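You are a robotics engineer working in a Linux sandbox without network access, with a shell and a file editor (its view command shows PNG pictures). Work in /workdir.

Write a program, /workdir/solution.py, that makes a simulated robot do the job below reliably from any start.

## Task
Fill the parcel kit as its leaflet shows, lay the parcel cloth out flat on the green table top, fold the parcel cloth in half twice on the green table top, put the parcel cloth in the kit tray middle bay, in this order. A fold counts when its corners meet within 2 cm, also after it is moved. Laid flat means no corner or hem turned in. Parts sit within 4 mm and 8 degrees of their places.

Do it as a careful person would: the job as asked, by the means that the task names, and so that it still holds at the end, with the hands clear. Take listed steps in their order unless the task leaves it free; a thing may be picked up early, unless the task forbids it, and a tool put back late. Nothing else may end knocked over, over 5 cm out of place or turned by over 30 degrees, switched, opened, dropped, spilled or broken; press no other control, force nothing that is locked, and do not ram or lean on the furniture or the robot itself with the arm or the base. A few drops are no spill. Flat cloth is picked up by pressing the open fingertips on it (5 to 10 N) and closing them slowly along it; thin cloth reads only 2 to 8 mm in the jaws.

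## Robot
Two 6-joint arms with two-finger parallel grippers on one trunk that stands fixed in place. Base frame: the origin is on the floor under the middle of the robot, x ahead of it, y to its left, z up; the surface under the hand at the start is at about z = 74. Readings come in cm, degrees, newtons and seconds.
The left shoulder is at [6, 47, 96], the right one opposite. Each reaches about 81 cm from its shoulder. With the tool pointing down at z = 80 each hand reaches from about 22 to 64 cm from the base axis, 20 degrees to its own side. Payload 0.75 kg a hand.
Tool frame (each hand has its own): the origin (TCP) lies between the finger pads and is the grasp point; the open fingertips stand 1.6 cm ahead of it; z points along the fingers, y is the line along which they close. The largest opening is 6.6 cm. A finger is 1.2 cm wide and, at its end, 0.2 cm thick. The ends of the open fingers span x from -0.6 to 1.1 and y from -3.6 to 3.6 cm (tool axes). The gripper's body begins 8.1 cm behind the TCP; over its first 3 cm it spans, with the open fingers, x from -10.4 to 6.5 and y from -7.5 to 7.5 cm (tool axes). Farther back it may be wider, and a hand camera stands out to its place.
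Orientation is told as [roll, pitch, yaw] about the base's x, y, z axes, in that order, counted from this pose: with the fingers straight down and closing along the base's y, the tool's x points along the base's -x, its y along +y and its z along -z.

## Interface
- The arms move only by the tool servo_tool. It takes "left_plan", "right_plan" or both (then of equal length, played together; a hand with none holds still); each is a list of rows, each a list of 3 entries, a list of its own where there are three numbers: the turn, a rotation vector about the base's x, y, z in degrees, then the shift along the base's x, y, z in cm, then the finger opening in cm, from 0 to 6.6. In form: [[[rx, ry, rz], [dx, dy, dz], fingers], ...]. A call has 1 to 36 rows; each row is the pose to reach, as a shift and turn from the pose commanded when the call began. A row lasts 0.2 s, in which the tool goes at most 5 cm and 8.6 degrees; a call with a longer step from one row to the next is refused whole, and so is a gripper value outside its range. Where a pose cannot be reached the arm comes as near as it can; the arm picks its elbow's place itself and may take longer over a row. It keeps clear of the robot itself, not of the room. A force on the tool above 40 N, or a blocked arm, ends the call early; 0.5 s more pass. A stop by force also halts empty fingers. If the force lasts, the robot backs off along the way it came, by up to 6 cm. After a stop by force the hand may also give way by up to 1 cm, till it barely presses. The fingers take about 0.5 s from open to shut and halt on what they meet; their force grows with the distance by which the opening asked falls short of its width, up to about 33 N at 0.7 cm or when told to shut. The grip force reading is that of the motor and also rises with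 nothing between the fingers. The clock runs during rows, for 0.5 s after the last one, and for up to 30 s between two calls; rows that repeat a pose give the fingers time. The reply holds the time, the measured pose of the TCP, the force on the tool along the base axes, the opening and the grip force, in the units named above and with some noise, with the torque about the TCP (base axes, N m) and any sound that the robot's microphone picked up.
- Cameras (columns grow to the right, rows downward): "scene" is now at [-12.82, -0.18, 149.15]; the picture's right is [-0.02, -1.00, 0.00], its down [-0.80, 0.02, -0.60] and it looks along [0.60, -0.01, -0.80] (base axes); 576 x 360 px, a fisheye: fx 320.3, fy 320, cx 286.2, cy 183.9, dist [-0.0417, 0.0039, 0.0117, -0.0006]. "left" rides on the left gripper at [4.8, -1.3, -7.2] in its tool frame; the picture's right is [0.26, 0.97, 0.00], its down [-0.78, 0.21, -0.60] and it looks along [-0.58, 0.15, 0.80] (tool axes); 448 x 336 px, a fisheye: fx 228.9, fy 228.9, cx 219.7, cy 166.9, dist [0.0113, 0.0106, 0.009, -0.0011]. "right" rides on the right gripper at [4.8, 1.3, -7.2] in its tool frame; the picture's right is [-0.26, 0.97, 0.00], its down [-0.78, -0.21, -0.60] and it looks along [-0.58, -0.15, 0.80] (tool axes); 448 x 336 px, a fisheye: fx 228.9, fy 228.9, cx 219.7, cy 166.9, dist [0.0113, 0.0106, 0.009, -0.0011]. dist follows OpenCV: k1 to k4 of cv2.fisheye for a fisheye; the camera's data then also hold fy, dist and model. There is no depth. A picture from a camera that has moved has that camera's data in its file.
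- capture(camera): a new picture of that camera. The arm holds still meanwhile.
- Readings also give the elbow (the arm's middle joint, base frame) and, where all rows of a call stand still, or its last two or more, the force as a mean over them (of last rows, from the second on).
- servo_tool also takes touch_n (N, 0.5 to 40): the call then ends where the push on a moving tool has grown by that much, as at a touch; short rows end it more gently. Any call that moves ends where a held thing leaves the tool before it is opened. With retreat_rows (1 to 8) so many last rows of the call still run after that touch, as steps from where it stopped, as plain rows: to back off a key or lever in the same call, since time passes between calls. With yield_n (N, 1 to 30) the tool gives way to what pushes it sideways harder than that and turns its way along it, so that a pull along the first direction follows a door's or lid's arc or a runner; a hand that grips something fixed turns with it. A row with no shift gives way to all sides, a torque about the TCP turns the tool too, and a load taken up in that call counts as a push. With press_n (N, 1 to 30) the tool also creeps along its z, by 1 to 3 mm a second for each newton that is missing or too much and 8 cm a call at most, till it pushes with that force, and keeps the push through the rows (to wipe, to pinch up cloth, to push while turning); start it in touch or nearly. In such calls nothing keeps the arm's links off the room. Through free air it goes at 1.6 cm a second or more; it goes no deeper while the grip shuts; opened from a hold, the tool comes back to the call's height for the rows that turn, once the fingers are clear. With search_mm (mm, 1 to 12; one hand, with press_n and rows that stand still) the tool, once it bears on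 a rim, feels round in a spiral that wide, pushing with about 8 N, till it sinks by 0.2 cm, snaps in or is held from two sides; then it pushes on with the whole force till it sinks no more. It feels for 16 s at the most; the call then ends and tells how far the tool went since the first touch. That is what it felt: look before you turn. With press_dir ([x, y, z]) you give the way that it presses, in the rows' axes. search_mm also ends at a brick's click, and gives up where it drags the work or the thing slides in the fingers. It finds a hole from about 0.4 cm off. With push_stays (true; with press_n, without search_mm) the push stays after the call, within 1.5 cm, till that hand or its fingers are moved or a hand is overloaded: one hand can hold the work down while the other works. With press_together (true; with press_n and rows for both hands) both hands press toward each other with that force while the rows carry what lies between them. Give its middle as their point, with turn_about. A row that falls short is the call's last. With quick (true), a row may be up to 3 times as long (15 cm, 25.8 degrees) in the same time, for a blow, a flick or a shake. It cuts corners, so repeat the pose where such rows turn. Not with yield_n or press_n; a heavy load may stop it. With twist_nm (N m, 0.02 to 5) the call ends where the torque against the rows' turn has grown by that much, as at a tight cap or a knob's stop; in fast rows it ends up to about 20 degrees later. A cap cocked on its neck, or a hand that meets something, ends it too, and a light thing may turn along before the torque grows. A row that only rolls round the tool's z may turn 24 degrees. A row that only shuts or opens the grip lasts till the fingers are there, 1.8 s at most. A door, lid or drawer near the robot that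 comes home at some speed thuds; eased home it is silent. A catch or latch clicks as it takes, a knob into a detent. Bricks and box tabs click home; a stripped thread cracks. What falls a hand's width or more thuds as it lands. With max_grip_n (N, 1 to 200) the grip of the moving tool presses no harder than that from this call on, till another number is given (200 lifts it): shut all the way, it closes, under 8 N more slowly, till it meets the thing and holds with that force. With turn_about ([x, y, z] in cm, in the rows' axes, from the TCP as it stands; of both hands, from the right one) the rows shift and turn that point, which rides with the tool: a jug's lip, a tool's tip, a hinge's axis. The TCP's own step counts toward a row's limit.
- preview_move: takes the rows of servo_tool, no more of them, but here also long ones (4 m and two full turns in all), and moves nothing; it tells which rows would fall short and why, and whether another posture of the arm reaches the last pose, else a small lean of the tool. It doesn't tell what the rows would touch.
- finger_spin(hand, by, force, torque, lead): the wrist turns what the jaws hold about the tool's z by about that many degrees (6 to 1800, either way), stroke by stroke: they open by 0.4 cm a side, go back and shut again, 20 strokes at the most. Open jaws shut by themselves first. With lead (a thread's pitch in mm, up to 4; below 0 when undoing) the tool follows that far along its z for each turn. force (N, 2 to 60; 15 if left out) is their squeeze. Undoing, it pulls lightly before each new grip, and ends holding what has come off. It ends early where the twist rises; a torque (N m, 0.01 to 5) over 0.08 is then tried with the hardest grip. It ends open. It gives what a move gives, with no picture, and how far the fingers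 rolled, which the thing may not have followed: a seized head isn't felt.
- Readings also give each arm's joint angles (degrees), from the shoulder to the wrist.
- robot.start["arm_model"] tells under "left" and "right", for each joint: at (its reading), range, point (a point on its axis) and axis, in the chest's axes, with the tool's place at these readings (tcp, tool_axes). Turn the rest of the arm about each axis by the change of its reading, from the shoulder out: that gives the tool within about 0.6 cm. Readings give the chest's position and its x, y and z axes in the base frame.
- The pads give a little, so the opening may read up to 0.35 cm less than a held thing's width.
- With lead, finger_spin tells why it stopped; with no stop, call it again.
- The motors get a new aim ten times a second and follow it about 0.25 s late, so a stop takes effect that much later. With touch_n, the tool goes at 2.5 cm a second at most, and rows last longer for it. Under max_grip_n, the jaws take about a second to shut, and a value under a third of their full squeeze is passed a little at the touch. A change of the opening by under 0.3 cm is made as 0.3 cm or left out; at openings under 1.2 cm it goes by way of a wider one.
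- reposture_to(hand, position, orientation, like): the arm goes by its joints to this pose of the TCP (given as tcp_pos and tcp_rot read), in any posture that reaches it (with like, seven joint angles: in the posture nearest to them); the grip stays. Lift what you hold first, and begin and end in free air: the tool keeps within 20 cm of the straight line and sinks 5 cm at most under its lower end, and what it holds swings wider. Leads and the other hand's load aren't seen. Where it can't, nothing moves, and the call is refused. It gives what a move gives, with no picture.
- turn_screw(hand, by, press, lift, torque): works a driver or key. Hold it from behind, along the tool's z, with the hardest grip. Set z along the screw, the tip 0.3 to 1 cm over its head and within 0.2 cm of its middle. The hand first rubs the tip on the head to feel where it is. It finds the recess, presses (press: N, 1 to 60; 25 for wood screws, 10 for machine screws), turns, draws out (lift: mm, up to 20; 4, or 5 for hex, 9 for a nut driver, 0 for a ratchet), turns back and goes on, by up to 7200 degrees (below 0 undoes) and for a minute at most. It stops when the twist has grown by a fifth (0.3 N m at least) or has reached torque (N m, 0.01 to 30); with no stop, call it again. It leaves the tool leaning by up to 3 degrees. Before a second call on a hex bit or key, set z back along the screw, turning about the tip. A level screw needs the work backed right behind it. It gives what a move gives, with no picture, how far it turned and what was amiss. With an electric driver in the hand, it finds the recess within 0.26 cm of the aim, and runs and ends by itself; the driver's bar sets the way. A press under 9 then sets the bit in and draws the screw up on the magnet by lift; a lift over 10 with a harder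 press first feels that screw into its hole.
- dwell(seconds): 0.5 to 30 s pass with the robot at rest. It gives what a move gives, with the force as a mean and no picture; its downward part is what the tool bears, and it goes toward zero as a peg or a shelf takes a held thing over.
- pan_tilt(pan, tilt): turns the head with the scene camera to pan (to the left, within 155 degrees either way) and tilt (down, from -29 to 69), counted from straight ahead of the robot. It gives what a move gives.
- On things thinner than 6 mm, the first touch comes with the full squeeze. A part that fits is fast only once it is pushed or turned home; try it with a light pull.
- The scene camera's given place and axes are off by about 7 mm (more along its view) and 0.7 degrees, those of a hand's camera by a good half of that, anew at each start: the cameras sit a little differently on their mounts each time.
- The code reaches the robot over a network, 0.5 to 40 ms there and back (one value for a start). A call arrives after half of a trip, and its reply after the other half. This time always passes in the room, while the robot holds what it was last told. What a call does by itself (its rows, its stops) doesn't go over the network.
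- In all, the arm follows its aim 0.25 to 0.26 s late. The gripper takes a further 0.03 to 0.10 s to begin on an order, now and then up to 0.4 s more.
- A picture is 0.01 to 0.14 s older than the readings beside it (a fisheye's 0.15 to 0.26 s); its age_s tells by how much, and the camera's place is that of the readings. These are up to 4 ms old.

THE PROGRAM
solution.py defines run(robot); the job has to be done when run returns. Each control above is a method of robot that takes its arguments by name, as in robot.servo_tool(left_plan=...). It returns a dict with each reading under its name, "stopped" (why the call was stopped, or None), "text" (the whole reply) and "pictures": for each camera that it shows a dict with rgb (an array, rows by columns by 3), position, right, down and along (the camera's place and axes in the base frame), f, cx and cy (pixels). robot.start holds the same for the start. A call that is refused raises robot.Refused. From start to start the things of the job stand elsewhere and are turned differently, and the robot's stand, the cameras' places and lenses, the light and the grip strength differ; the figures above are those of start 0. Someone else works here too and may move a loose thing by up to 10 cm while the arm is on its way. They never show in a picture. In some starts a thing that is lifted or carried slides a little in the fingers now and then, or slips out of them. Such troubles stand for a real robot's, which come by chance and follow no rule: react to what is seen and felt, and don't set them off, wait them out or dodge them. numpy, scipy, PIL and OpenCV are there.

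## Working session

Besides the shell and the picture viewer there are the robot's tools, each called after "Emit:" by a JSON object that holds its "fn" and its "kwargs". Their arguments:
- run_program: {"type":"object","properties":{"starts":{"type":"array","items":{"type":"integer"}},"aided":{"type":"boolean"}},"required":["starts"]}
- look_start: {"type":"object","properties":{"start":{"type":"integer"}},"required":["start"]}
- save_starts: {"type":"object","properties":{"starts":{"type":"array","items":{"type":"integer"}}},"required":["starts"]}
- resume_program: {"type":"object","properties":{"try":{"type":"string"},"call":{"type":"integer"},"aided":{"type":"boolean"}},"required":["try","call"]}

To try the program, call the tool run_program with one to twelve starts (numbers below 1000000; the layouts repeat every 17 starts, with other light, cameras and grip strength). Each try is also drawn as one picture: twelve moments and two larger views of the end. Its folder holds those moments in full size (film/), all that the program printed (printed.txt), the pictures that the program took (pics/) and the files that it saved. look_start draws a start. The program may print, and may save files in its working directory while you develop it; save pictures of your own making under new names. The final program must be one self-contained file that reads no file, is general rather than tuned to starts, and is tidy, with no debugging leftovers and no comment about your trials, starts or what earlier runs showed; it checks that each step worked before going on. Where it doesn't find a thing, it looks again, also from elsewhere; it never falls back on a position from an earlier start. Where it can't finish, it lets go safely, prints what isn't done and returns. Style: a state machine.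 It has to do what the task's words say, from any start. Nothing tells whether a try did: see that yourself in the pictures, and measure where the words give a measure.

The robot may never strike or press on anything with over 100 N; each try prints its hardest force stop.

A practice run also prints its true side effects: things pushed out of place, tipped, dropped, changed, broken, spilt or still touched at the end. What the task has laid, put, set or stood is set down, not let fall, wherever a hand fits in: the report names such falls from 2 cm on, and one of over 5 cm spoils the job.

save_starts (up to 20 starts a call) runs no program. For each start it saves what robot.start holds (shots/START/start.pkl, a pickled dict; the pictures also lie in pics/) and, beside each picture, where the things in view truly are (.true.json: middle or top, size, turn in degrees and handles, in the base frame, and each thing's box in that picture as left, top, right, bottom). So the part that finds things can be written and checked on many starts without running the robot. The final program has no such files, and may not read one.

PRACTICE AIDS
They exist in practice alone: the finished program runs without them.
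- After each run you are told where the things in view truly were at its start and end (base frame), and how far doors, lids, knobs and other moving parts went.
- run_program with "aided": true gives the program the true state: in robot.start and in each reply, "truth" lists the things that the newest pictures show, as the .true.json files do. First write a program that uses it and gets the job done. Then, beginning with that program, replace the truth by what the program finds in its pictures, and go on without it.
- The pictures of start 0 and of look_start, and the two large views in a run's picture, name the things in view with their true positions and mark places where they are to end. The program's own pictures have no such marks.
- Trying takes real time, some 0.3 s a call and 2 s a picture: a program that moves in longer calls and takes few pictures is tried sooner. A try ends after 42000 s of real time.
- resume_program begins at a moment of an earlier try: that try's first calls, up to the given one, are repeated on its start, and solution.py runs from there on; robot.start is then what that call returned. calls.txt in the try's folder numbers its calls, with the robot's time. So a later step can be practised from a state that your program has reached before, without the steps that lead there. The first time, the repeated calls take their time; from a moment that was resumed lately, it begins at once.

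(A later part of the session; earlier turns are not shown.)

```bash
cd /workdir && cat src/a_base.py
```

```text
"""Fills the parcel kit, then lays out, folds and stows the parcel cloth.

The job is a state machine (see Job.STATES). Lengths are cm, angles degrees,
poses 4 x 4 matrices in the base frame.
"""
import copy
import itertools
import sys; sys.path.insert(0, '/workdir/dev'); import dbg; from dbg import log, snap, keep  # DBG

import cv2
import numpy as np
from scipy.optimize import least_squares

TABLE = 74.0
X, Y, Z = np.eye(3)
DOWN = np.diag([-1.0, 1.0, -1.0])
OPEN = 6.6
TIP = 1.6
VERBOSE = False  # DBG


class Retry(Exception):
    """A step did not work; its state may be entered again."""


# ---------------------------------------------------------------- geometry

def rot(vector):
    return cv2.Rodrigues(np.radians(np.asarray(vector, float)))[0]


def rotvec(R):
    axis = np.array([R[2, 1] - R[1, 2], R[0, 2] - R[2, 0], R[1, 0] - R[0, 1]]) / 2
    sine, cosine = np.linalg.norm(axis), (np.trace(R) - 1) / 2
    if sine < 1e-6 and cosine < 0:
        return np.degrees(cv2.Rodrigues(np.ascontiguousarray(R))[0].ravel())
    return axis / max(sine, 1e-12) * np.degrees(np.arctan2(sine, cosine))


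def turn(axis, angle):
    """Rotation matrices about base axis 0, 1 or 2, for an angle or an array of angles."""
    a = np.radians(angle)
    i, j = (axis + 1) % 3, (axis + 2) % 3
    R = np.zeros(np.shape(a) + (3, 3))
    R[..., axis, axis] = 1
    R[..., i, i] = R[..., j, j] = np.cos(a)
    R[..., j, i] = np.sin(a)
    R[..., i, j] = -np.sin(a)
    return R


def pose(p=(0, 0, 0), R=np.eye(3)):
    p = np.asarray(p, float)
    T = np.zeros(np.broadcast_shapes(p.shape[:-1], R.shape[:-2]) + (4, 4))
    T[..., :3, :3], T[..., :3, 3], T[..., 3, 3] = R, p, 1
    return T


def inv(T):
    return np.linalg.inv(T)


def pos(T):
    return T[..., :3, 3]


def apply(T, points):
    return np.asarray(points) @ np.swapaxes(T[..., :3, :3], -1, -2) + (
        pos(T) if T.ndim == 2 else pos(T)[..., None, :])


def shifted(T, by):
    return pose(pos(T) + by, T[..., :3, :3])


def norm(v):
    return np.linalg.norm(v, axis=-1)


def unit(v):
    return v / (norm(v)[..., None] + 1e-12)


def heading(v):
    return np.degrees(np.arctan2(v[..., 1], v[..., 0]))


def wrap(angle, period=360):
    return (angle + period / 2) % period - period / 2


def on_table(xy, height=0.0):
    xy = np.asarray(xy, float)[..., :2]
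    return np.concatenate([xy, np.broadcast_to(TABLE + height, xy.shape[:-1])[..., None]], -1)


def tool(yaw, pitch=0.0, roll=0.0):
    """Tool orientation; a positive pitch raises the hand camera's side."""
    return turn(2, yaw) @ turn(1, pitch) @ turn(0, roll) @ DOWN


def swing(a, b):
    """The shortest rotation that takes direction a to direction b."""
    axis = np.cross(a, b)
    return rot(unit(axis) * np.degrees(np.arctan2(norm(axis), a @ b)))


def mesh(*axes):
    return np.stack(np.meshgrid(*axes, indexing="ij"), -1).reshape(-1, len(axes))


def around(centre, radius, step):
    span = np.arange(-round(radius / step), round(radius / step) + 1) * step
    offsets = mesh(span, span)
    return np.asarray(centre)[:2] + offsets[norm(offsets) <= radius + 1e-6]


# ---------------------------------------------------------------- one arm

def finger_points(opening, depths):
    """Corners and mid-sides of both wedge-shaped fingers at these tool z."""
    points = []
    for z in depths:
        back = TIP - z
        low, high = max(-0.6 - 0.33 * back, -3.0), min(1.1 + 0.35 * back, 3.5)
        thick = min(0.2 + 0.42 * back, 3.8)
        points.append(mesh(np.linspace(low, high, 3 + int(back / 2)), opening / 2 + np.array([0, thick]), [z]))
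    one = np.vstack(points)
    return one, one * [1, -1, 1]


class Arm:
    """Kinematics, shape, calibration and servo state of one arm."""

    BODY = np.array([[x, y, -9.2, 2.4] for x in (-1.3, 1.3) for y in (-5.6, -2.8, 0, 2.8, 5.6)]
                    + [[-8.6, 0, -11.3, 3.0], [-5.0, 0, -12.0, 1.8], [5.2, 0, -7.9, 2.0]]
                    + [[0, 0, z, 4.0] for z in (-13.5, -17.0, -20.5)])

    def __init__(self, name, start):
        model = start["arm_model"][name]
        points, at = np.array(model["point"]), np.array(model["at"])
        self.name = name
        self.sign = np.sign(model["axis"][0][2])
        self.shoulder = points[1] + start["chest position"]
        upper = points[3] - points[1]
        self.lengths = norm(np.array([upper, points[5] - points[3], model["tcp"] - points[5]]))
        outward = upper @ turn(2, self.sign * at[0])[:, 0]
        self.crank = np.degrees(np.arctan2(outward, upper[2])) - at[1]
        self.low, self.high = np.array(model["range"])[[0, 1, 3, 4, 5, 6]].T + [[6], [-6]]
        self.low[[0, 2, 3, 4]], self.high[[0, 2, 3]] = (-100, 21, -110, 14), (110, 160, 110)
        self.offsets = np.zeros(6)
        self.read(start)
        mount = inv(self.fk(self.q)) @ camera_pose(start["pictures"][name])
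        self.mount = pose((4.83, 1.28 * np.sign(mount[1, 3]), -7.25), mount[:3, :3])
        self.command = pose(np.array(start[name + "_tcp_pos"]) + 0.9 * Z, DOWN)
        self.grip = OPEN
        self.load = self.held = self.taken = None
        self.leads = np.zeros(6)
        # Per joint: friction's dead band, sag per N m of weight, and what else it trails by just here.
        self.trail = np.array([[0.23, 0.43, 0.43, 0.14, 0.11, 0.38], [0, 0.14, 0.15, 0.9, 0.9, 0], [0] * 6])
        self.doubt = np.diag(np.r_[[0.3] * 6, 0.25 * self.trail[0], [0, 0.04, 0.04, 0.4, 0.4, 0.4], [0.1] * 6] ** 2)
        self.park = pose([24, 58 * np.sign(self.shoulder[1]), 106], tool(20 * np.sign(self.shoulder[1])))

    def read(self, reply):
        roll, pitch, yaw = reply[self.name + "_tcp_rot"]
        self.q = self.ik(pose(reply[self.name + "_tcp_pos"], tool(yaw, pitch, roll)))[0]
        self.width = reply[self.name + "_gripper_width"]
        self.force = np.array(reply[self.name + "_contact_force"])

    @property
    def joints(self):
        return self.q + self.offsets

    @property
    def tcp(self):
        return self.fk(self.joints)

    def chain(self, q):
        """Elbow, wrist and tool pose."""
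        yaw = turn(2, self.sign * q[..., 0])
        elbow = self.shoulder + self.lengths[0] * (yaw @ turn(1, q[..., 1] + self.crank))[..., 2]
        forearm = yaw @ turn(1, q[..., 1] + q[..., 2])
        wrist = elbow + self.lengths[1] * forearm[..., 2]
        R = forearm @ turn(2, self.sign * q[..., 3]) @ turn(1, q[..., 4]) @ turn(2, self.sign * q[..., 5])
        return elbow, wrist, pose(wrist + self.lengths[2] * R[..., 2], R)

    def fk(self, q):
        return self.chain(q)[2]

    def ik(self, T):
        """Joint angles, and how many degrees they keep from their limits (below 0: out of reach)."""
        upper, fore, hand = self.lengths
        wrist = pos(T) - hand * T[..., :3, 2] - self.shoulder
        cosine = (norm(wrist) ** 2 - upper ** 2 - fore ** 2) / (2 * upper * fore)
        bend = np.arccos(np.clip(cosine, -1, 1))
        lean = (np.arctan2(norm(wrist[..., :2]), wrist[..., 2])
                - np.arctan2(fore * np.sin(bend), upper + fore * np.cos(bend)))
        yaw, lean, bend = heading(wrist), np.degrees(lean), np.degrees(bend)
        M = np.swapaxes(turn(2, yaw) @ turn(1, lean + bend), -1, -2) @ T[..., :3, :3]
        q = np.stack([self.sign * yaw, lean - self.crank, bend + self.crank,
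                      self.sign * heading(M[..., :, 2]),
                      np.degrees(np.arccos(np.clip(M[..., 2, 2], -1, 1))),
                      self.sign * np.degrees(np.arctan2(M[..., 2, 1], -M[..., 2, 0]))], -1)
        return q, np.minimum(q - self.low, self.high - q).min(-1)

    def balls(self, T, opening):
        """Centres and radii of balls that cover the arm with its tool at T."""
        fingers = np.vstack(finger_points(opening, (TIP, 0.7, -0.3, -1.5, -3.0, -4.5, -6.0)))
        elbow, wrist, _ = self.chain(self.ik(T)[0])
        share = np.linspace(0, 1, 7)[:, None]
        links = [a[..., None, :] * (1 - share) + b[..., None, :] * share
                 for a, b in ((wrist, elbow), (elbow, (elbow + self.shoulder) / 2))]
        centres = np.concatenate([apply(T, np.vstack([fingers, self.BODY[:, :3]]))] + links, -2)
        return centres, np.r_[np.zeros(len(fingers)), self.BODY[:, 3], [4.0] * 14]

    def hand(self, T):
        """The balls that cover the open hand alone."""
        centres, radii = self.balls(T, OPEN)
        return centres[:-14], radii[:-14]

    def line(self, A, B, step=3.0):
        """Joint angles along the straight way from A to B, with gentle ends."""
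        spin = rotvec(B[:3, :3] @ A[:3, :3].T)
        shares = eased(max(norm(pos(B) - pos(A)) / step, norm(spin) / min(6.5, 4 * step)))
        return self.ik(np.array([pose(pos(A) + s * (pos(B) - pos(A)), rot(s * spin) @ A[:3, :3]) for s in shares]))[0]

    def sweep(self, a, b):
        """Joint angles along the straight way from joint angles a to b."""
        T = self.fk(np.linspace(a, b, 13))
        spins = [norm(rotvec(R)) for R in T[1:, :3, :3] @ T[:-1, :3, :3].swapaxes(1, 2)]
        rows = 12 * max(norm(np.diff(pos(T), axis=0)).max() / 3.8, max(spins) / 6.5)
        return a + eased(rows)[:, None] * (b - a)

    def weight(self, q):
        """The torque of the arm's weight on each joint."""
        elbow, wrist, T = self.chain(q)
        yaw = turn(2, self.sign * q[..., 0])
        forearm = yaw @ turn(1, q[..., 1] + q[..., 2])
        masses = (((self.shoulder + elbow) / 2, 0.8), ((elbow + wrist) / 2, 0.73), (wrist, 0.12),
                  (apply(T, [[-0.5, 0, -11]])[..., 0, :], 0.75))
        joints = ((yaw[..., 1], self.shoulder, 0), (yaw[..., 1], elbow, 1), (self.sign * forearm[..., 2], wrist, 3),
                  ((forearm @ turn(2, self.sign * q[..., 3]))[..., 1], wrist, 3), (self.sign * T[..., :3, 2], wrist, 3))
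        torques = [sum(-0.0981 * mass * np.cross(axis, centre - point)[..., 2] for centre, mass in masses[first:])
                   for axis, point, first in joints]
        return np.stack([0 * torques[0]] + torques, -1)

    def commands(self, path):
        """The poses to command for a path, leading each joint by what it trails."""
        moves = np.diff(np.vstack([self.joints, path]), axis=0)
        leads = np.sign(moves) * (np.abs(moves) > 0.012)
        for k in range(1, len(path)):
            if not moves[k].any():
                leads[k] = leads[k - 1]
        if np.abs(moves).sum(0).max() < 1:
            leads *= np.where(leads * self.leads < 0, 0.65, 1)
        self.leads = leads[-1]
        share = np.exp(-np.abs(moves).sum(0).max() / 40)
        kept = np.r_[np.ones(18), [share] * 6]
        self.trail[2] *= share
        self.doubt = self.doubt * np.outer(kept, kept) + (1 - share ** 2) * np.diag(
            np.r_[np.zeros(6), 0.15 * self.trail[0], np.zeros(6), [0.11] * 6] ** 2)
        band, sag, rest = self.trail
        return self.fk(path - self.offsets + leads * band - sag * self.weight(path) - rest)

    def learn(self, moved):
        """Updates the supposed command and the trailing from where a free move came to rest."""
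        q = self.ik(self.command)[0]
        slopes = [(self.ik(nudged(self.command, 0.01 * e))[0] - q) / 0.01 for e in np.eye(6)]
        factors = np.array([-np.sign(self.leads), self.weight(self.joints), np.ones(6)])
        H = np.hstack([np.array(slopes).T] + [np.diag(f) for f in factors])
        noise = np.diag(np.where((self.leads * moved > 0.03) & (np.abs(self.leads) == 1), 0.05, 1.5 * self.trail[0]) ** 2)
        miss = self.q - q - (factors * self.trail).sum(0)
        spread = H @ self.doubt @ H.T + noise
        log('learn', self.name, miss, 'band', self.trail[0], 'sag', self.trail[1], 'F', self.force) if VERBOSE else 0  # DBG
        if miss @ inv(spread) @ miss > 60:
            self.doubt[:6, :6] += 0.05 * np.eye(6)
            return
        gain = self.doubt @ H.T @ inv(spread)
        self.command = nudged(self.command, gain[:6] @ miss)
        self.trail += (gain[6:] @ miss).reshape(3, 6)
        self.trail[0] = np.clip(self.trail[0], 0.02, 1.0)
        self.doubt += np.diag([1e-5] * 6 + [1e-4] * 6 + [0] * 6 + [3e-4] * 6) - gain @ H @ self.doubt

    def resync(self):
        """After a stop the command is only known to be near the reading."""
        self.command = self.fk(self.q - self.trail[1] * self.weight(self.joints))
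        self.doubt[:6], self.doubt[:, :6] = 0, 0
        self.doubt[:6, :6] = np.diag([1.5] * 3 + [0.8] * 3) ** 2


def nudged(T, by):
    return pose(pos(T) + by[3:], T[:3, :3] @ rot(by[:3]))


def eased(rows):
    """Shares of a way that takes so many rows at full speed, slower at both ends."""
    steps = np.r_[0.45, np.ones(int(np.ceil(max(rows - 1.2, 0)))), 0.55, 0.2]
    return np.cumsum(steps) / steps.sum()


def camera_pose(picture):
    u, _, v = np.linalg.svd(np.array([picture["right"], picture["down"], picture["along"]], float).T)
    return pose(picture["position"], u @ v)
```

```bash
cd /workdir && cat src/d_rig.py
```

```text
# ---------------------------------------------------------------- the robot in its room

class Thing:
    """Something on the table or in a hand; T is None while its place is not known."""

    def __init__(self, shape, T=None):
        self.shape, self.T, self.placed = shape, T, False
        self.handled = 0

    def distance(self, points):
        return self.shape.distance(apply(inv(self.T), points))

    @property
    def middle(self):
        return apply(self.T, self.shape.length / 2 * Z) if isinstance(self.shape, Part) else pos(self.T)

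    @property
    def top(self):
        return TABLE + (27 if self.shape is LEAFLET else 10)

    @property
    def standing(self):
        return self.T[2, 2] > 0.9


class Rig:
    """Moves the arms clear of what is known to stand about, and takes pictures."""

    def __init__(self, robot):
        self.robot = robot
        self.arms = self.left, self.right = [Arm(name, robot.start) for name in ("left", "right")]
        self.things = []
        self.calibration = self.reference = None

    def other(self, arm):
        return self.left if arm is self.right else self.right

    def call(self, name, **arguments):
        try:
            reply = getattr(self.robot, name)(**arguments)
        except self.robot.Refused as refusal:
            raise Retry(f"{name} was refused: {refusal}")
        dbg.STATE['n'] += 1; dbg.STATE['t'] = reply.get('time', dbg.STATE['t']); dbg.STATE['truth'] = reply.get('truth') or dbg.STATE.get('truth')  # DBG
        if reply.get('stopped'): log('STOPPED', reply['stopped'], reply['text'][:400])  # DBG
        if "left_tcp_pos" in reply:
            for arm in self.arms:
                arm.read(reply)
        return reply

    # ------------------------------------------------------------ moving

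    def follow(self, paths, free=True, **options):
        """Plays joint paths together; free says that nothing is meant to be touched."""
        count = max(len(path) for path in paths.values()) + 1
        paths = {arm: np.vstack([path] + [path[-1]] * (count - len(path))) for arm, path in paths.items()}
        plans = {arm: arm.commands(path) for arm, path in paths.items()}
        starts, done = {arm: arm.joints for arm in paths}, 0
        while done < count:
            rows = {arm: self.rows(arm, poses[done:done + 36]) for arm, poses in plans.items()}
            length = min(len(r) for r in rows.values())
            reply = self.call("servo_tool", **{arm.name + "_plan": r[:length] for arm, r in rows.items()}, **options)
            if reply["stopped"]:
                for arm in paths:
                    arm.resync()
                return reply["stopped"]
            for arm, r in rows.items():
                spin, shift, _ = r[length - 1]
                arm.command = pose(pos(arm.command) + shift, rot(spin) @ arm.command[:3, :3])
            done += length
        for arm, path in paths.items():
            if free:
                arm.learn(path[-1] - (path[-4] if count > 3 else starts[arm]))
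        return None

    @staticmethod
    def rows(arm, poses):
        """Servo rows to as many of these poses as one call can take."""
        rows, last = [], np.zeros(6)
        for T in poses:
            row = np.r_[rotvec(T[:3, :3] @ arm.command[:3, :3].T), pos(T) - pos(arm.command)]
            excess = max(norm(row[:3] - last[:3]) / 8.4, norm(row[3:] - last[3:]) / 4.9)
            if excess > 1 and rows:
                break
            last = row / max(excess, 1)
            rows.append([last[:3].tolist(), last[3:].tolist(), float(arm.grip)])
        return rows

    def must(self, paths, **options):
        stopped = self.follow(paths, **options)
        if stopped:
            raise Retry(f"a move was stopped: {stopped}")

    def slide(self, arm, *poses, step=3.0, **options):
        """Moves the tool straight through these poses."""
        self.must({arm: self.way(arm, poses, step)}, **options)

    @staticmethod
    def way(arm, poses, step):
        path = np.vstack([arm.line(A, B, step) for A, B in zip([arm.tcp, *poses], poses)])
        if np.abs(np.diff(np.vstack([arm.joints, path]), axis=0)).max() > 40:
            raise Retry(f"the {arm.name} arm cannot go that way")
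        return path

    def glide(self, stops, step=2.0, **options):
        """Moves the tools in step with each other, each straight through its list of poses."""
        stops = {arm: [arm.tcp, *poses] for arm, poses in stops.items()}
        legs = {arm: [(A, pos(B) - pos(A), rotvec(B[:3, :3] @ A[:3, :3].T)) for A, B in zip(poses, poses[1:])]
                for arm, poses in stops.items()}
        rows = np.max([[max(norm(shift) / step, norm(spin) / 6, 1e-3) for _, shift, spin in own]
                       for own in legs.values()], 0)
        ends = np.r_[0, np.cumsum(rows)]
        moments = np.interp(eased(ends[-1]) * ends[-1], ends, np.arange(len(ends)))
        paths = {}
        for arm, own in legs.items():
            index = np.minimum(moments.astype(int), len(own) - 1)
            poses = [pose(pos(own[k][0]) + s * own[k][1], rot(s * own[k][2]) @ own[k][0][:3, :3])
                     for k, s in zip(index, moments - index)]
            paths[arm] = arm.ik(np.array(poses))[0]
            if np.abs(np.diff(np.vstack([arm.joints, paths[arm]]), axis=0)).max() > 40:
                raise Retry(f"the {arm.name} arm cannot go that way")
        self.must(paths, **options)

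    def settle(self, arm, T, point=(0, 0, 0), within=0.06):
        """Corrects the last bit, until this point of the tool is over its place at T."""
        for _ in range(4):
            miss = apply(arm.tcp, point) - apply(T, point)
            log('settle', miss) if VERBOSE else 0  # DBG
            if norm(miss * (1, 1, 0.3)) < within:
                return
            self.must({arm: arm.ik(T)[0][None]})

    def fingers(self, openings, force=200):
        for arm, opening in openings.items():
            arm.grip = float(np.clip(opening, 0, OPEN))
        plans = {arm.name + "_plan": [[[0, 0, 0], [0, 0, 0], arm.grip]] * 2 for arm in openings}
        if self.call("servo_tool", max_grip_n=force, **plans)["stopped"]:
            for arm in openings:
                arm.resync()

    def shut_slowly(self, arms, **options):
        start = max(arm.grip for arm in arms)
        openings = np.r_[np.arange(start - 0.4, 0.2, -0.4), 0, 0, 0]
        plans = {arm.name + "_plan": [[[0, 0, 0], [0, 0, 0], float(min(o, arm.grip))] for o in openings] for arm in arms}
        stopped = self.call("servo_tool", max_grip_n=200, **plans, **options)["stopped"]
        for arm in arms:
            arm.grip = 0.0
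            if stopped or options:
                arm.resync()

    # ------------------------------------------------------------ keeping clear

    def clearance(self, arm, poses, opening=None, ignore=(), alone=False, loaded=False):
        """For each tool pose, the arm's least distance from the things, the stand and the other arm."""
        centres, radii = arm.balls(poses, max(arm.width, arm.grip) if opening is None else opening)
        allowance = 2.0 * (radii == 0)
        if loaded and arm.load:
            skin = arm.load.shape.skin
            centres = np.concatenate([centres, apply(poses @ arm.held, skin)], -2)
            radii, allowance = (np.r_[values, np.zeros(len(skin))] for values in (radii, allowance))
        above = (centres[..., 2] - radii - TABLE + allowance).min(-1)
        gaps = box_distance(centres - np.mean(STAND, 0), (STAND[1] - STAND[0]) / 2)
        carried = [a.load for a in self.arms]
        for thing in self.things:
            if thing.T is not None and thing not in ignore and thing not in carried:
                near = centres[..., 2] - radii < thing.top + 4
                gaps[near] = np.minimum(gaps[near], thing.distance(centres[near]))
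        least = np.minimum((gaps - radii).min(-1), above)
        other = self.other(arm)
        if not alone and norm(pos(other.tcp) - pos(other.park)) > 8:
            least = np.minimum(least, apart((centres, radii), other.balls(other.tcp, other.width)))
        return least

    def route(self, arm, goal, ignore=()):
        """A joint path to the goal that keeps clear of everything."""
        here, end = arm.tcp, arm.ik(goal)[0]
        ends = self.clearance(arm, np.array([here, goal]), ignore=ignore, loaded=True)

        def ways():
            yield arm.sweep(arm.joints, end)
            middles = [None] + [arm.ik(pose(arm.shoulder + turn(2, yaw) @ (out, 0, up), tool(yaw)))[0]
                                for out, up in ((28, 8), (22, 14)) for yaw in
                                heading(pos(np.array([here, goal])) - arm.shoulder)]
            for middle, height in itertools.product(middles, (89, 94, 99, 104, 110)):
                A, B = (shifted(T, max(0, height - T[2, 3]) * Z) for T in (here, goal))
                stops, margins = arm.ik(np.array([A, B]))
                if margins.min() > -2:
                    stops = stops if middle is None else [stops[0], middle, stops[1]]
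                    yield np.vstack([arm.line(here, A)] * int(A[2, 3] > here[2, 3])
                                    + [arm.sweep(a, b) for a, b in zip(stops, stops[1:])]
                                    + [arm.line(B, goal)] * int(B[2, 3] > goal[2, 3]))

        best = (-np.inf, None)
        for path in ways():
            fine = np.vstack([path, (path + np.vstack([arm.joints, path[:-1]])) / 2])
            poses = arm.fk(fine)
            wanted = np.minimum(3.0, np.min([gap + 0.12 * norm(pos(poses) - pos(T))
                                             for gap, T in zip(ends, (here, goal))], 0))
            spare = (self.clearance(arm, poses, ignore=ignore, loaded=True) - wanted).min()
            if spare > -0.3:
                return path
            best = max(best, (spare, path), key=lambda entry: entry[0])
        log('route: tight', best[0], ends, here, goal)  # DBG
        if best[0] < -1.5:
            raise Retry(f"no free way for the {arm.name} arm")
        return best[1]

    def go(self, arm, goal, ignore=()):
        self.must({arm: self.route(arm, goal, ignore)})

    def go_all(self, goals):
        """Moves the arms to their goals, together where their ways keep apart."""
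        if len(goals) == 2:
            try:
                paths = {arm: self.route(arm, goal) for arm, goal in goals.items()}
            except Retry:
                paths = None
            if paths:
                rows = np.arange(max(map(len, paths.values())))
                balls = [arm.balls(arm.fk(path[np.minimum(rows, len(path) - 1)]), OPEN) for arm, path in paths.items()]
                if apart(*balls).min() > 3:
                    return self.must(paths)
        for arm in sorted(goals, key=lambda a: -self.clearance(a, goals[a][None])[0]):
            self.go(arm, goals[arm])

    def rise(self, arm):
        """Lifts the tool out from among the things."""
        T = arm.tcp
        if T[2, 3] < 88:
            way = unit(Z - T[:3, 2]) * (90 - T[2, 3])
            self.follow({arm: self.way(arm, [shifted(T, way)], 2.0)})

    def park(self, *arms):
        self.go_all({arm: arm.park for arm in arms if norm(pos(arm.tcp) - pos(arm.park)) > 3})

    # ------------------------------------------------------------ looking

    def picture(self, arm=None):
        """A view from this arm's camera, or from the head."""
        name = arm.name if arm else "scene"
        picture = self.call("capture", camera=name)["pictures"][name]
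        if arm:
            view = View(picture, arm.tcp @ arm.mount, self.reference)
            view.arm, view.q = arm, arm.q
            view.hide_fingers(arm.tcp, arm.width)
        else:
            self.calibration = self.calibration or Calibration(self.arms, camera_pose(picture))
            view = View(picture, self.calibration.scene, self.reference)
            self.reference = view.reference
        for seen in self.arms:
            if seen is not arm:
                centres, radii = seen.balls(seen.tcp, seen.width)
                view.hide_balls(centres, np.maximum(radii, 0.5))
        return view

    def viewpoint(self, arm, target, distance, yaws=range(-165, 181, 15), pitches=(15, 0, 30, -15, -30, -45), rolls=(0,)):
        """A tool pose from which the camera has the target in the free part of its picture."""
        angles = mesh(yaws, pitches, rolls)
        R = tool(*angles.T)
        poses = pose(target - R @ (distance * unit(np.array([-0.25, 0, 1])) + pos(arm.mount)), R)
        q, margin = arm.ik(poses)
        cost = (np.abs(q - arm.joints).max(1) / 90 + np.abs(angles[:, 1] - pitches[0]) / 30
                + 100 * (margin < 3) + 100 * (self.clearance(arm, poses, loaded=True) < 3))
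        return poses[cost.argmin()] if cost.min() < 100 else None


def apart(one, two):
    """The least gap between two sets of balls."""
    (a, ra), (b, rb) = one, two
    square = (a * a).sum(-1)[..., None] + (b * b).sum(-1)[..., None, :] - 2 * a @ np.swapaxes(b, -1, -2)
    return (np.sqrt(np.maximum(square, 0)) - ra[:, None] - rb).min((-1, -2))
```

```bash
cd /workdir && cat src/b_vision.py
```

```text
# ---------------------------------------------------------------- pictures

# Each material runs from a lit to a shaded end in (log R/G, log G/B, log G), all taken
# relative to the table top in the same picture; the last number is its spread in colour.
MATERIALS = {
    "table": ((0.00, 0.00, 0.15), (0.04, -0.01, -0.9), 0.050),
    "black": ((0.37, -0.21, -0.5), (0.35, -0.17, -1.9), 0.055),
    "robot": ((0.36, -0.13, -0.6), (0.33, -0.05, -2.2), 0.055),
    "pink": ((0.63, -0.26, 0.35), (0.72, -0.27, -0.6), 0.045),
    "cavity": ((0.75, -0.28, -0.6), (0.95, -0.28, -1.5), 0.060),
    "wood": ((0.61, 0.17, 0.25), (0.72, 0.30, -0.9), 0.045),
    "thread": ((0.50, 0.12, 0.45), (0.50, 0.15, -0.5), 0.045),
    "amber": ((0.62, 0.50, 0.25), (0.70, 1.15, -0.4), 0.085),
    "cap": ((-0.20, 0.16, 0.25), (-0.42, 0.30, -0.5), 0.070),
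    "white": ((0.35, -0.14, 0.90), (0.35, -0.12, -0.2), 0.030),
    "tinted": ((0.34, -0.05, 0.45), (0.28, 0.08, -0.35), 0.032),
    "cloth": ((0.41, -0.10, 0.70), (0.42, -0.05, -0.6), 0.030),
    "wax": ((0.85, -0.20, 0.05), (1.50, -0.03, -0.9), 0.085),
    "handle": ((0.62, -0.05, -0.5), (0.78, 0.12, -1.4), 0.075),
}
STAND = (np.array([-30.0, -59.0, 0.0]), np.array([17.9, 59.0, 83.7]))


class View:
    """A picture, the pose of its camera, and which pixels the robot itself hides."""

    def __init__(self, picture, frame, reference=None):
        self.lens = tuple(picture[k] for k in ("f", "fy", "cx", "cy", "dist"))
        self.frame = frame
        self.rgb = np.asarray(picture["rgb"], np.uint8)
        self.hidden = np.zeros(self.rgb.shape[:2], np.uint8)
        self.arm = self.q = None
        self.floor = 0.0
        logs = self.logs().reshape(-1, 3)[::5]
        green = logs[(logs[:, 0] < -0.14) & (logs[:, 1] > 0.05) & (logs[:, 2] > 3.8)]
        if len(green) < 0.02 * len(logs) and reference is not None:
            self.reference = reference
        else:
            green = green[norm(green[:, :2] - np.median(green[:, :2], 0)) < 0.08]
            self.reference = np.median(green, 0)
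        self.maps = None

    def logs(self):
        L = np.log(cv2.GaussianBlur(self.rgb.astype(np.float32), (0, 0), 0.7) + 4)
        return np.dstack([L[..., 0] - L[..., 1], L[..., 1] - L[..., 2], L[..., 1]])

    def share(self, *materials):
        """For each pixel, the chance that it shows one of these materials."""
        if self.maps is None:
            colour = self.logs() - self.reference.astype(np.float32)
            noise = 0.015 * np.exp(-np.minimum(colour[..., 2], 0))
            odds = {}
            for name, (lit, shaded, spread) in MATERIALS.items():
                scale = np.float32([1 / spread, 1 / spread, 1 / 0.16])
                way = np.float32(np.subtract(shaded, lit)) * scale
                miss = (colour - np.float32(lit)) * scale
                miss -= np.clip(miss @ way / (way @ way), 0, 1)[..., None] * way
                widen = 1 + (noise / spread) ** 2
                square = (miss[..., 0] ** 2 + miss[..., 1] ** 2) / widen + miss[..., 2] ** 2
                odds[name] = (1 + square / 6) ** -4.5
            total = sum(odds.values()) + 0.004
            self.maps = {name: np.uint8(255 * value / total) for name, value in odds.items()}
        return sum(self.maps[name].astype(np.float32) for name in materials) / 255

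    @property
    def eye(self):
        return pos(self.frame)

    def pixel(self, points):
        local = (np.asarray(points) - self.eye) @ self.frame[:3, :3]
        f, fy, cx, cy, k = self.lens
        radius = norm(local[..., :2]) + 1e-9
        angle = np.minimum(np.arctan2(radius, local[..., 2]), 1.6)
        a2 = angle * angle
        bent = angle * (1 + a2 * (k[0] + a2 * (k[1] + a2 * (k[2] + a2 * k[3])))) / radius
        return np.stack([cx + f * bent * local[..., 0], cy + fy * bent * local[..., 1]], -1)

    def hide(self, points, grow=0):
        """Marks the convex body with these corners as hidden."""
        a, b = np.triu_indices(len(points), 1)
        share = np.linspace(0, 1, 5)[:, None, None]
        pixels = self.pixel((points[a] * share + points[b] * (1 - share)).reshape(-1, 3))
        hull = cv2.convexHull(np.int32(pixels.round()))
        cv2.fillConvexPoly(self.hidden, hull, 1)
        if grow:
            cv2.polylines(self.hidden, [hull], True, 1, 2 * grow)

    def hide_fingers(self, T, opening):
        for finger in finger_points(opening, (TIP, -5, -7)):
            self.hide(apply(T, finger), 4)
        dark = cv2.morphologyEx(np.uint8(self.share("black", "robot") > 0.3), cv2.MORPH_OPEN, np.ones((3, 3)))
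        self.hidden &= cv2.dilate(cv2.morphologyEx(dark, cv2.MORPH_CLOSE, np.ones((9, 9))), np.ones((7, 7)))

    def hide_balls(self, centres, radii):
        for (u, v), size in zip(self.pixel(centres), self.lens[0] * radii / norm(centres - self.eye)):
            cv2.circle(self.hidden, (int(u), int(v)), int(size) + 2, 1, -1)

    def sees(self, points):
        u = self.pixel(points)
        height, width = self.hidden.shape
        inside = (u > 2).all(-1) & (u < (width - 3, height - 3)).all(-1)
        inside &= norm(u - self.lens[2:4]) < 1.08 * self.lens[0]
        rays = points - self.eye
        drop = np.clip((STAND[1][2] - self.eye[2]) / np.minimum(rays[..., 2], -1e-6), 0, 1)
        behind_stand = (drop < 1) & (self.eye[0] + drop * rays[..., 0] < STAND[1][0])
        inside &= points[..., 2] > self.floor
        return inside & ~behind_stand & (sample(self.hidden, u, cv2.INTER_NEAREST) == 0)


def sample(image, pixels, how=cv2.INTER_LINEAR):
    flat = np.float32(pixels).reshape(-1, 2)
    count = len(flat)
    flat = np.vstack([flat, np.zeros((1024 - count % 1024, 2), np.float32)]).reshape(-1, 1024, 2)
    values = cv2.remap(image, flat, None, how, borderMode=cv2.BORDER_REPLICATE)
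    return values.reshape((-1,) + image.shape[2:])[:count].reshape(np.shape(pixels)[:-1] + image.shape[2:])


class Chart:
    """A grid over a level patch, rows along x and columns along y."""

    def __init__(self, low, high, step):
        self.low, self.step = np.array(low[:2], float), step
        axes = [np.arange(a, b, step) for a, b in zip(low[:2], high[:2])]
        self.xy = mesh(*axes).reshape(len(axes[0]), len(axes[1]), 2)

    def draw(self, view, image, z):
        """The image as it lies at height z, and where the view sees it."""
        points = on_table(self.xy, z - TABLE)
        return sample(image, view.pixel(points)), view.sees(points)

    def place(self, cells):
        return self.low + self.step * np.asarray(cells, float)

    def cell(self, xy):
        return (np.asarray(xy)[..., :2] - self.low) / self.step


# ---------------------------------------------------------------- shapes

def box_distance(points, half):
    beyond = np.abs(points) - half
    return norm(np.maximum(beyond, 0)) + np.minimum(beyond.max(-1), 0)


def line_edge(a, b, outward, step=0.45):
    a, b = np.array([*a, 0.0]), np.array([*b, 0.0])
    count = max(2, int(norm(b - a) / step))
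    points = a + (np.arange(count)[:, None] + 0.5) / count * (b - a)
    return np.hstack([points, np.tile(np.r_[unit(b - a), outward, 0], (count, 1))])


def box_edges(x, half_x, half_y, sense=1, trim=0.15):
    return ([line_edge((x - half_x + trim, s * half_y), (x + half_x - trim, s * half_y), (0, s * sense))
             for s in (1, -1)]
            + [line_edge((x + s * half_x, trim - half_y), (x + s * half_x, half_y - trim), (s * sense, 0))
               for s in (1, -1)])


def ring(count):
    return turn(2, (np.arange(count) + 0.5) * 360 / count)[..., 0]


class Slab:
    """A thing known by its level top, in which its origin lies; x is its long axis."""

    def evidence(self, view, chart, z):
        values, seen = chart.draw(view, view.share(*self.materials), z)
        return np.float32((2 * values - 1) * seen)

    def search(self, views, low, high, z, yaws, count=3):
        """The likeliest level poses whose origin lies between low and high."""
        step = 0.35
        margin = round((norm(self.half[:2]) + 1.5) / step) * step
        chart = Chart(np.array(low[:2]) - margin, np.array(high[:2]) + margin + step, step)
        evidence = sum(self.evidence(view, chart, z) for view in views) / len(views)
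        cells = Chart((-margin, -margin), (margin + step / 2,) * 2, step).xy
        found = []
        for yaw in yaws:
            pattern = np.float32(self.pattern(cells @ turn(2, yaw)[:2, :2]))
            scores = cv2.matchTemplate(evidence, pattern, cv2.TM_CCORR) / np.abs(pattern).sum()
            for _ in range(count):
                _, score, _, (j, i) = cv2.minMaxLoc(scores)
                found.append((score, chart.place((i, j)) + margin, yaw))
                cv2.circle(scores, (j, i), 8, -1, -1)
        best = []
        for score, xy, yaw in sorted(found, key=lambda entry: -entry[0]):
            if all(norm(xy - b[1]) > 2.5 or abs(wrap(yaw - b[2], 180)) > 12 for b in best):
                best.append((score, xy, yaw))
        return [pose([*xy, z], turn(2, yaw)) for _, xy, yaw in best[:count]]

    def edges(self, T, eye):
        return apply(T, self.lines[:, :3]), self.lines[:, 3:6] @ T[:3, :3].T, self.lines[:, 6:] @ T[:3, :3].T

    def distance(self, points):
        return box_distance(points + self.half[2] * Z, self.half)

    def beside(self, T, spots):
        """How far these spots lie outside its outline."""
        return box_distance(apply(inv(T), on_table(spots))[..., :2], self.half[:2])


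class Block(Slab):
    """A foam block; holes are (x, half width, whether square)."""

    half = np.array([12.4, 2.6, 2.0])
    top = TABLE + 4
    width, squeeze, give = 5.2, 7, 2.2
    skin = mesh(np.linspace(-12.4, 12.4, 13), (-2.6, 2.6), (-4.0, 0.0))

    def __init__(self, name, materials, holes):
        self.name, self.materials, self.holes = name, materials, holes
        lines = box_edges(0, *self.half[:2])
        for x, size, square in holes:
            if square:
                lines += box_edges(x, size, size, -1, 0.0)
            else:
                radial = ring(int(15 * size))
                lines.append(np.hstack([x * X + size * radial, np.cross(Z, radial), -radial]))
        self.lines = np.vstack(lines)

    def squashed(self, width):
        """The block as it looks between fingers that read this width."""
        block, share = copy.copy(self), min(1.0, (width + 0.12) / self.width)
        block.lines, block.skin = self.lines * np.tile((1, share, 1), 3), self.skin * (1, share, 1)
        return block

    def pattern(self, xy):
        beyond = (np.abs(xy) - self.half[:2]).max(-1)
        weights = np.where(beyond < 0, 1.0, np.where(beyond < 1.2, -1.0, 0.0))
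        for x, size, _ in self.holes:
            weights[norm(xy - (x, 0)) < size] = -1.0
        return weights

    def evidence(self, view, chart, z):
        if "black" not in self.materials:
            return super().evidence(view, chart, z)
        brightness = view.logs()[..., 2] - view.reference[2]
        top = view.share(*self.materials) * np.clip((brightness + 1.25) / 0.3, 0.3, 1)
        values, seen = chart.draw(view, np.float32(top), z)
        return np.float32((2 * values - 1) * seen)

    def respond(self, view, T, profile, width):
        """How much each place along each profile looks like the rim of the top face."""
        inner = apply(T, self.lines[:, :3] - 0.35 * self.lines[:, 6:])
        seen = view.sees(inner)
        own = sample(view.share(*self.materials), view.pixel(inner))
        colours = np.log(sample(view.rgb, view.pixel(inner)) + 8.0)
        if (seen & (own > 0.3)).sum() < 10:
            return np.zeros(profile(0).shape[:2])
        top = np.median(colours[seen & (own > 0.3)], 0)
        miss = np.log((profile(-3) + profile(-4) + profile(-5)) / 3 + 8) - top
        shade = miss.mean(-1)
        alike = np.exp(-0.5 * ((shade / 0.2) ** 2 + (norm(miss - shade[..., None]) / 0.09) ** 2))
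        step = norm(profile(-1) + profile(-2) - profile(1) - profile(2)) / 2 / np.exp(top).mean()
        return alike * np.sqrt(step / 0.12) * 0.8


class Tray(Slab):
    name = "kit tray"
    materials = ("wood",)
    half = np.array([12.9, 15.6, 1.5])
    top = TABLE + 3
    SIDE_BAY = 12.57
    MIDDLE_BAY = (12.5, 9.45)
    FLOOR = -2.6

    def __init__(self):
        self.lines = np.vstack(box_edges(0, 12.75, 15.45, 1, 0.6)
                               + [line_edge((-12, s * 9.7), (12, s * 9.7), (0, s)) for s in (1, -1)])

    def distance(self, points):
        bay = box_distance(points - (50 + self.FLOOR) * Z, (*self.MIDDLE_BAY, 50))
        return np.maximum(super().distance(points), -bay)

    def pattern(self, xy):
        beyond = (np.abs(xy) - self.half[:2]).max(-1)
        return np.where(beyond < -2, 0.1, np.where(beyond < 0, 1.0, np.where(beyond < 1.5, -1.0, 0.0)))

    def respond(self, view, T, profile, width):
        """How much each place along each profile looks like the bright top of a thin wall."""
        gap = np.clip(np.round(0.55 * width), 3, 9).astype(int)
        middle = (profile(-1) + profile(0) + profile(1)) / 3
        a, b = (middle[..., :2].sum(-1) - profile(s * gap)[..., :2].sum(-1) for s in (1, -1))
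        woody = (middle[..., 0] > 1.08 * middle[..., 1]) & (middle[..., 1] > 1.12 * middle[..., 2])
        return woody * np.sqrt(np.maximum(0.8 * np.minimum(a, b) + 0.1 * (a + b), 0) / 12)


class Leaflet:
    """A board that leans back on a flat foot; its origin is the middle of its lower edge."""
    name = "leaflet"
    WIDTH, DEPTH, TOP = 42.0, 19.3, np.array([9.0, 0.0, 26.5])

    def distance(self, points):
        up = unit(self.TOP)
        board = np.stack([points @ np.cross(Y, up), points[..., 1], points @ up - norm(self.TOP) / 2], -1)
        foot = points - self.DEPTH / 2 * X
        return np.minimum(box_distance(board, (0.8, self.WIDTH / 2, norm(self.TOP) / 2)),
                          box_distance(foot, (self.DEPTH / 2, self.WIDTH / 2, 0.8)))

    def outline(self, grow):
        up, across = unit(self.TOP), np.linspace(-0.48, 0.48, 20)[:, None] * self.WIDTH * Y
        sides = [np.linspace(0.05, 0.95, 14)[:, None] * self.TOP + s * (self.WIDTH / 2 + grow) * Y for s in (1, -1)]
        return np.vstack([across - grow * up, across + self.TOP + grow * up] + sides)

    def search(self, view):
        paper = view.share("white", "cloth")

        def best(spots, yaws):
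            poses = pose(on_table(np.repeat(spots, len(yaws), 0)), turn(2, np.tile(yaws, len(spots))))
            inner, outer = (sample(paper, view.pixel(apply(poses, self.outline(g)))) for g in (-0.7, 0.9))
            scores = (inner - outer).mean(1)
            return scores.max(), poses[scores.argmax()]

        _, T = best(mesh(np.arange(40, 70), np.arange(-30, 55)), np.arange(-12, 13, 6))
        return best(around(pos(T), 2, 0.25), heading(T[:, 0]) + np.arange(-5, 6))


class Heap:
    """The cloth as a soft obstacle, from its mask on a chart."""
    name = "parcel cloth"

    def __init__(self, chart, mask):
        outside, inside = (cv2.distanceTransform(np.uint8(m), cv2.DIST_L2, 5) for m in (~mask, mask))
        self.chart, self.gaps = chart, np.float32(chart.step * (outside - inside))

    def distance(self, points):
        gaps = sample(self.gaps, self.chart.cell(points)[..., ::-1])
        above = points[..., 2] - TABLE - np.clip(-1.2 * gaps, 0, 5.5)
        return np.where(gaps > 0, np.hypot(gaps, above), above) + 0.5


class Part:
    """A slim part along z, its origin in its foot, made of convex pieces.

    A piece is (materials, [(z, radius), ...]); grip is the height at which it is held.
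    """

    squeeze, give = 14, 0.6

    def __init__(self, name, pieces, grip, sides=24, reversible=False):
        self.name, self.pieces, self.grip, self.sides, self.reversible = name, pieces, grip, sides, reversible
        self.profile = np.array([level for _, levels in pieces for level in levels])
        self.length, self.radius = self.profile.max(0)
        self.materials = tuple({m for materials, _ in pieces for m in materials})
        self.width = 2 * np.interp(grip, *self.profile.T)
        corners = ring(sides) / np.cos(np.pi / sides) ** (sides == 4)
        self.hulls = [np.vstack([r * corners + z * Z for z, r in levels]) for _, levels in pieces]
        self.skin = np.vstack([self.radius * ring(6) + z * Z for z in np.linspace(0, self.length, 5)])

    def distance(self, points):
        radial = np.abs(points[..., :2]).max(-1) if self.sides == 4 else norm(points[..., :2])
        return box_distance(np.stack([radial, points[..., 2] - self.length / 2], -1), (self.radius, self.length / 2))

    def edges(self, T, eye):
        """Points on the outline seen from eye, with the directions along and across it."""
        ray = unit(apply(T, self.length / 2 * Z) - eye)
        across = unit(np.cross(ray, X if abs(ray[0]) < 0.8 else Y))
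        axes = np.array([across, np.cross(ray, across), ray]).T

        def flat(points):
            local = (points - eye) @ axes
            return local[:, :2] / np.maximum(local[:, 2:], 0.5)

        corners = [apply(T, hull) for hull in self.hulls]
        corners = [c[cv2.convexHull(np.float32(1000 * flat(c)), returnPoints=False).ravel()] for c in corners]
        points, along, outward = [], [], []
        for own in corners:
            sides = np.roll(own, -1, 0) - own
            counts = np.maximum(norm(sides) / 0.3, 1).astype(int)
            index = np.repeat(np.arange(len(own)), counts)
            share = (np.arange(len(index)) - (np.cumsum(counts) - counts)[index] + 0.5) / counts[index]
            p = own[index] + share[:, None] * sides[index]
            n = unit(np.cross(sides[index], p - eye))
            n *= np.sign(((p - own.mean(0)) * n).sum(1))[:, None]
            free = np.ones(len(p), bool)
            for other in corners:
                if other is not own:
                    polygon = flat(other)
                    side = np.roll(polygon, -1, 0) - polygon
                    offset = flat(p + 0.1 * n)[:, None] - polygon
                    cross = side[:, 0] * offset[..., 1] - side[:, 1] * offset[..., 0]
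                    free &= (cross > 0).any(1) & (cross < 0).any(1)
            points.append(p[free])
            along.append(unit(sides[index])[free])
            outward.append(n[free])
        return np.vstack(points), np.vstack(along), np.vstack(outward)

    def respond(self, view, T, profile, width):
        """How much each place along each profile looks like this part's outline."""
        own = view.share(*self.materials)
        inside = (profile(-3, own) + profile(-5, own) + profile(-7, own)) / 3
        outside = (profile(3, own) + profile(5, own) + profile(7, own)) / 3
        near, far = profile(-1) + profile(-2), profile(1) + profile(2)
        step = norm(near - far) / ((near + far).mean(-1) / 2 + 30)
        return np.sqrt(np.clip(inside + 0.05, 0, 0.7) * (1 - 0.8 * outside) * step / 0.03)

    def score(self, view, feet, axes):
        """For many placements: colour evidence for the part (about -1 to 1), and how much of it is in view."""
        rays = unit(feet + axes * self.length / 2 - view.eye)
        side = unit(np.cross(axes, rays) + 1e-4 * X)
        up = np.cross(rays, side)
        slant = np.abs((axes * rays).sum(-1))[:, None]
        rim = np.maximum(0.35, 2.2 * norm(feet - view.eye)[:, None] / view.lens[0])
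        inner, outer = [], []
        for (materials, levels), z in itertools.product(self.pieces, np.linspace(0.04, 0.96, 9) * self.length):
            if levels[0][0] <= z < levels[-1][0]:
                r = np.interp(z, *np.array(levels).T)
                middle = feet + z * axes
                inner += [(materials, middle + s * r * side) for s in (-0.55, 0, 0.55)]
                outer += [middle + s * (self.radius + rim) * side for s in (-1, 1)]
        for z, s in ((0, -1), (self.length, 1)):
            outer += [feet + z * axes + s * (self.radius * slant + rim) * up + k * self.radius * side
                      for k in (-0.6, -0.2, 0.2, 0.6)]
        own = view.share(*self.materials)
        points = np.array([p for _, p in inner])
        pixels, seen = view.pixel(points), view.sees(points)
        inside = sample(own, pixels)
        if len(self.pieces) > 1:
            for materials, _ in self.pieces:
                rows = [m == materials for m, _ in inner]
                inside[rows] = (inside[rows] + sample(view.share(*materials), pixels[rows])) / 2
        outer = np.array(outer)
        seen_outside = view.sees(outer)
        outside = (sample(own, view.pixel(outer)) * seen_outside).sum(0) / np.maximum(seen_outside.sum(0), 1)
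        value = (inside * seen).sum(0) / np.maximum(seen.sum(0), 1) - outside
        return value, np.minimum(seen.mean(0), seen_outside.mean(0)) ** 2

    def lying(self, xy, yaw):
        R = turn(2, yaw) @ turn(1, 90)
        return pose(on_table(xy, self.profile[0, 1]) - self.length / 2 * R[..., 2], R)

    def rate(self, views, poses):
        values, weights = np.array([self.score(view, pos(poses), poses[:, :3, 2]) for view in views]).swapaxes(0, 1)
        return (values * weights).sum(0) / (weights.sum(0) + 0.15)

    def search(self, views, spots, lying, count=4):
        """The likeliest (score, pose) on the table at these spots, standing or lying."""
        height = self.radius if lying else 0.55 * self.length
        middles = on_table(spots, height)
        votes = [(sample(view.share(*self.materials), view.pixel(middles)) - 0.3) * view.sees(middles)
                 for view in views]
        spots = spots[np.sum(votes, 0) > 0]
        if not len(spots):
            return []
        if lying:
            spots = spots[::1 + len(spots) // 700]
            yaws = np.arange(0, 180 if self.reversible else 360, 10)
            poses = self.lying(np.repeat(spots, len(yaws), 0), np.tile(yaws, len(spots)))
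        else:
            poses = pose(on_table(spots))
        scores = self.rate(views, poses)
        middles = pos(poses) + self.length / 2 * poses[:, :3, 2]
        best = []
        while len(best) < count and scores.max() > 0.15:
            k = scores.argmax()
            best.append((scores[k], poses[k]))
            scores[norm(middles - middles[k]) < (1.8 if lying else 2.5)] = 0
        return best


class Fit:
    """A shape's pose, refined on its edges in some views.

    slack is the doubt about the first pose: degrees about, then cm along, the axes of frame.
    """

    def __init__(self, views, shape, T, slack, reaches=(5, 3, 2), frame=None, trust=4.0):
        frame = pose(pos(T)) if frame is None else frame
        basis = np.kron(np.eye(2), frame[:3, :3])
        basis[3:, :3] = np.radians(np.cross(frame[:3, :3].T, pos(T) - pos(frame))).T
        basis *= slack
        x = np.zeros(6)
        self.T = T
        for reach in reaches:
            found = [self.measure(view, shape, reach) for view in views]
            rows, misses, strong = (np.concatenate(column) for column in zip(*found))
            J, misses = rows[strong] @ basis, misses[strong]
            step = np.zeros(6)
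            for scale in np.geomspace(reach, max(0.35, reach / 6), 5):
                weights = trust / (1 + ((misses - J @ step) / scale) ** 2) / max(1, scale) ** 2
                step = np.linalg.solve(J.T * weights @ J + np.eye(6), J.T @ (weights * misses) - x)
            x += step
            twist = basis @ x
            self.T = pose(pos(T) + twist[3:], rot(twist[:3]) @ T[:3, :3])
        good = np.abs(misses - J @ step) < 0.9
        self.count = int(good.sum())
        self.quality = self.count / (len(strong) + 10)
        self.information = rows[strong][good].T @ rows[strong][good]

    def measure(self, view, shape, reach):
        """For each edge point in view: its motion across the edge for a twist, its miss, and if it was found."""
        points, along, outward = shape.edges(self.T, view.eye)
        u = view.pixel(points)
        slopes = np.stack([(view.pixel(points + 0.01 * axis) - u) / 0.01 for axis in (X, Y, Z)], -1)
        tangent = unit(np.einsum("nij,nj->ni", slopes, along))
        normal = tangent[:, ::-1] * (1, -1)
        width = np.einsum("ni,nij,nj->n", normal, slopes, outward)
        normal *= np.sign(width)[:, None]
        steps = np.arange(-2 * reach - 10, 2 * reach + 11)
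        zoom = np.maximum(1, view.lens[0] / norm(points - view.eye) / 15)
        normal, tangent = normal * zoom[:, None], tangent * zoom[:, None]
        grid = u[:, None] + 0.5 * steps[:, None] * normal[:, None]
        columns, lines, cache = np.arange(10, len(steps) - 10), np.arange(len(u))[:, None], {}

        def profile(shift, image=None):
            """Values along each normal, moved outward by shift half pixels."""
            key = image is None
            if key not in cache:
                source = view.rgb.astype(np.float32) if key else image
                cache[key] = sum(sample(source, grid + s * tangent[:, None]) for s in (-1, 0, 1)) / 3
            return cache[key][lines, columns + np.reshape(shift, (-1, 1))]

        response = shape.respond(view, self.T, profile, np.abs(width) / zoom)
        best = np.clip((response * np.exp(-0.1 * (steps[columns] / reach) ** 2)).argmax(1), 1, len(columns) - 2)
        a, b, c = (response[lines[:, 0], best + k] for k in (-1, 0, 1))
        misses = 0.5 * (steps[columns][best] + np.clip(0.5 * (a - c) / np.minimum(a - 2 * b + c, -1e-6), -1, 1))
        across = np.einsum("ni,nij->nj", normal, slopes) / zoom[:, None] ** 2
        rows = np.hstack([np.radians(np.cross(points - pos(self.T), across)), across])
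        seen = view.sees(points)
        return rows[seen], misses[seen], ((b > 1) & (b >= a) & (b >= c))[seen]


TRAY = Tray()
BLACK = Block("black foam block", ("black", "robot"),
              [(-9.0, 1.82, False), (-3.0, 1.72, False), (3.0, 1.72, False), (9.0, 1.82, False)])
PINK = Block("pink foam block", ("pink",),
             [(-9.3, 1.12, False), (-4.65, 0.92, True), (0, 1.32, False), (4.65, 0.92, True), (9.3, 1.12, False)])
REEL = Part("thread reel", [(("thread",), [(0, 1.68), (6.2, 1.68)])], 5.5, reversible=True)
BOTTLE = Part("gum bottle", [(("amber", "cloth"), [(0, 1.6), (5.4, 1.6), (6.3, 1.05)]),
                             (("cap",), [(6.3, 1.05), (7.9, 1.05)])], 5.2)
CANDLE = Part("candle", [(("white", "tinted"), [(0, 1.0), (8.0, 1.0)])], 6.7)
WAX = Part("wax stick", [(("wax",), [(0, 0.8), (9.0, 0.8)])], 7.5, sides=4, reversible=True)
SEAL = Part("parcel seal", [(("amber",), [(0, 1.2), (0.45, 1.2), (1.0, 0.55)]), (("amber",), [(1.0, 0.5), (1.7, 0.5)]),
                            (("handle",), [(1.7, 0.55), (5.4, 1.2), (7.3, 1.15), (8.4, 0.45)])], 6.6)
LEAFLET = Leaflet()
```

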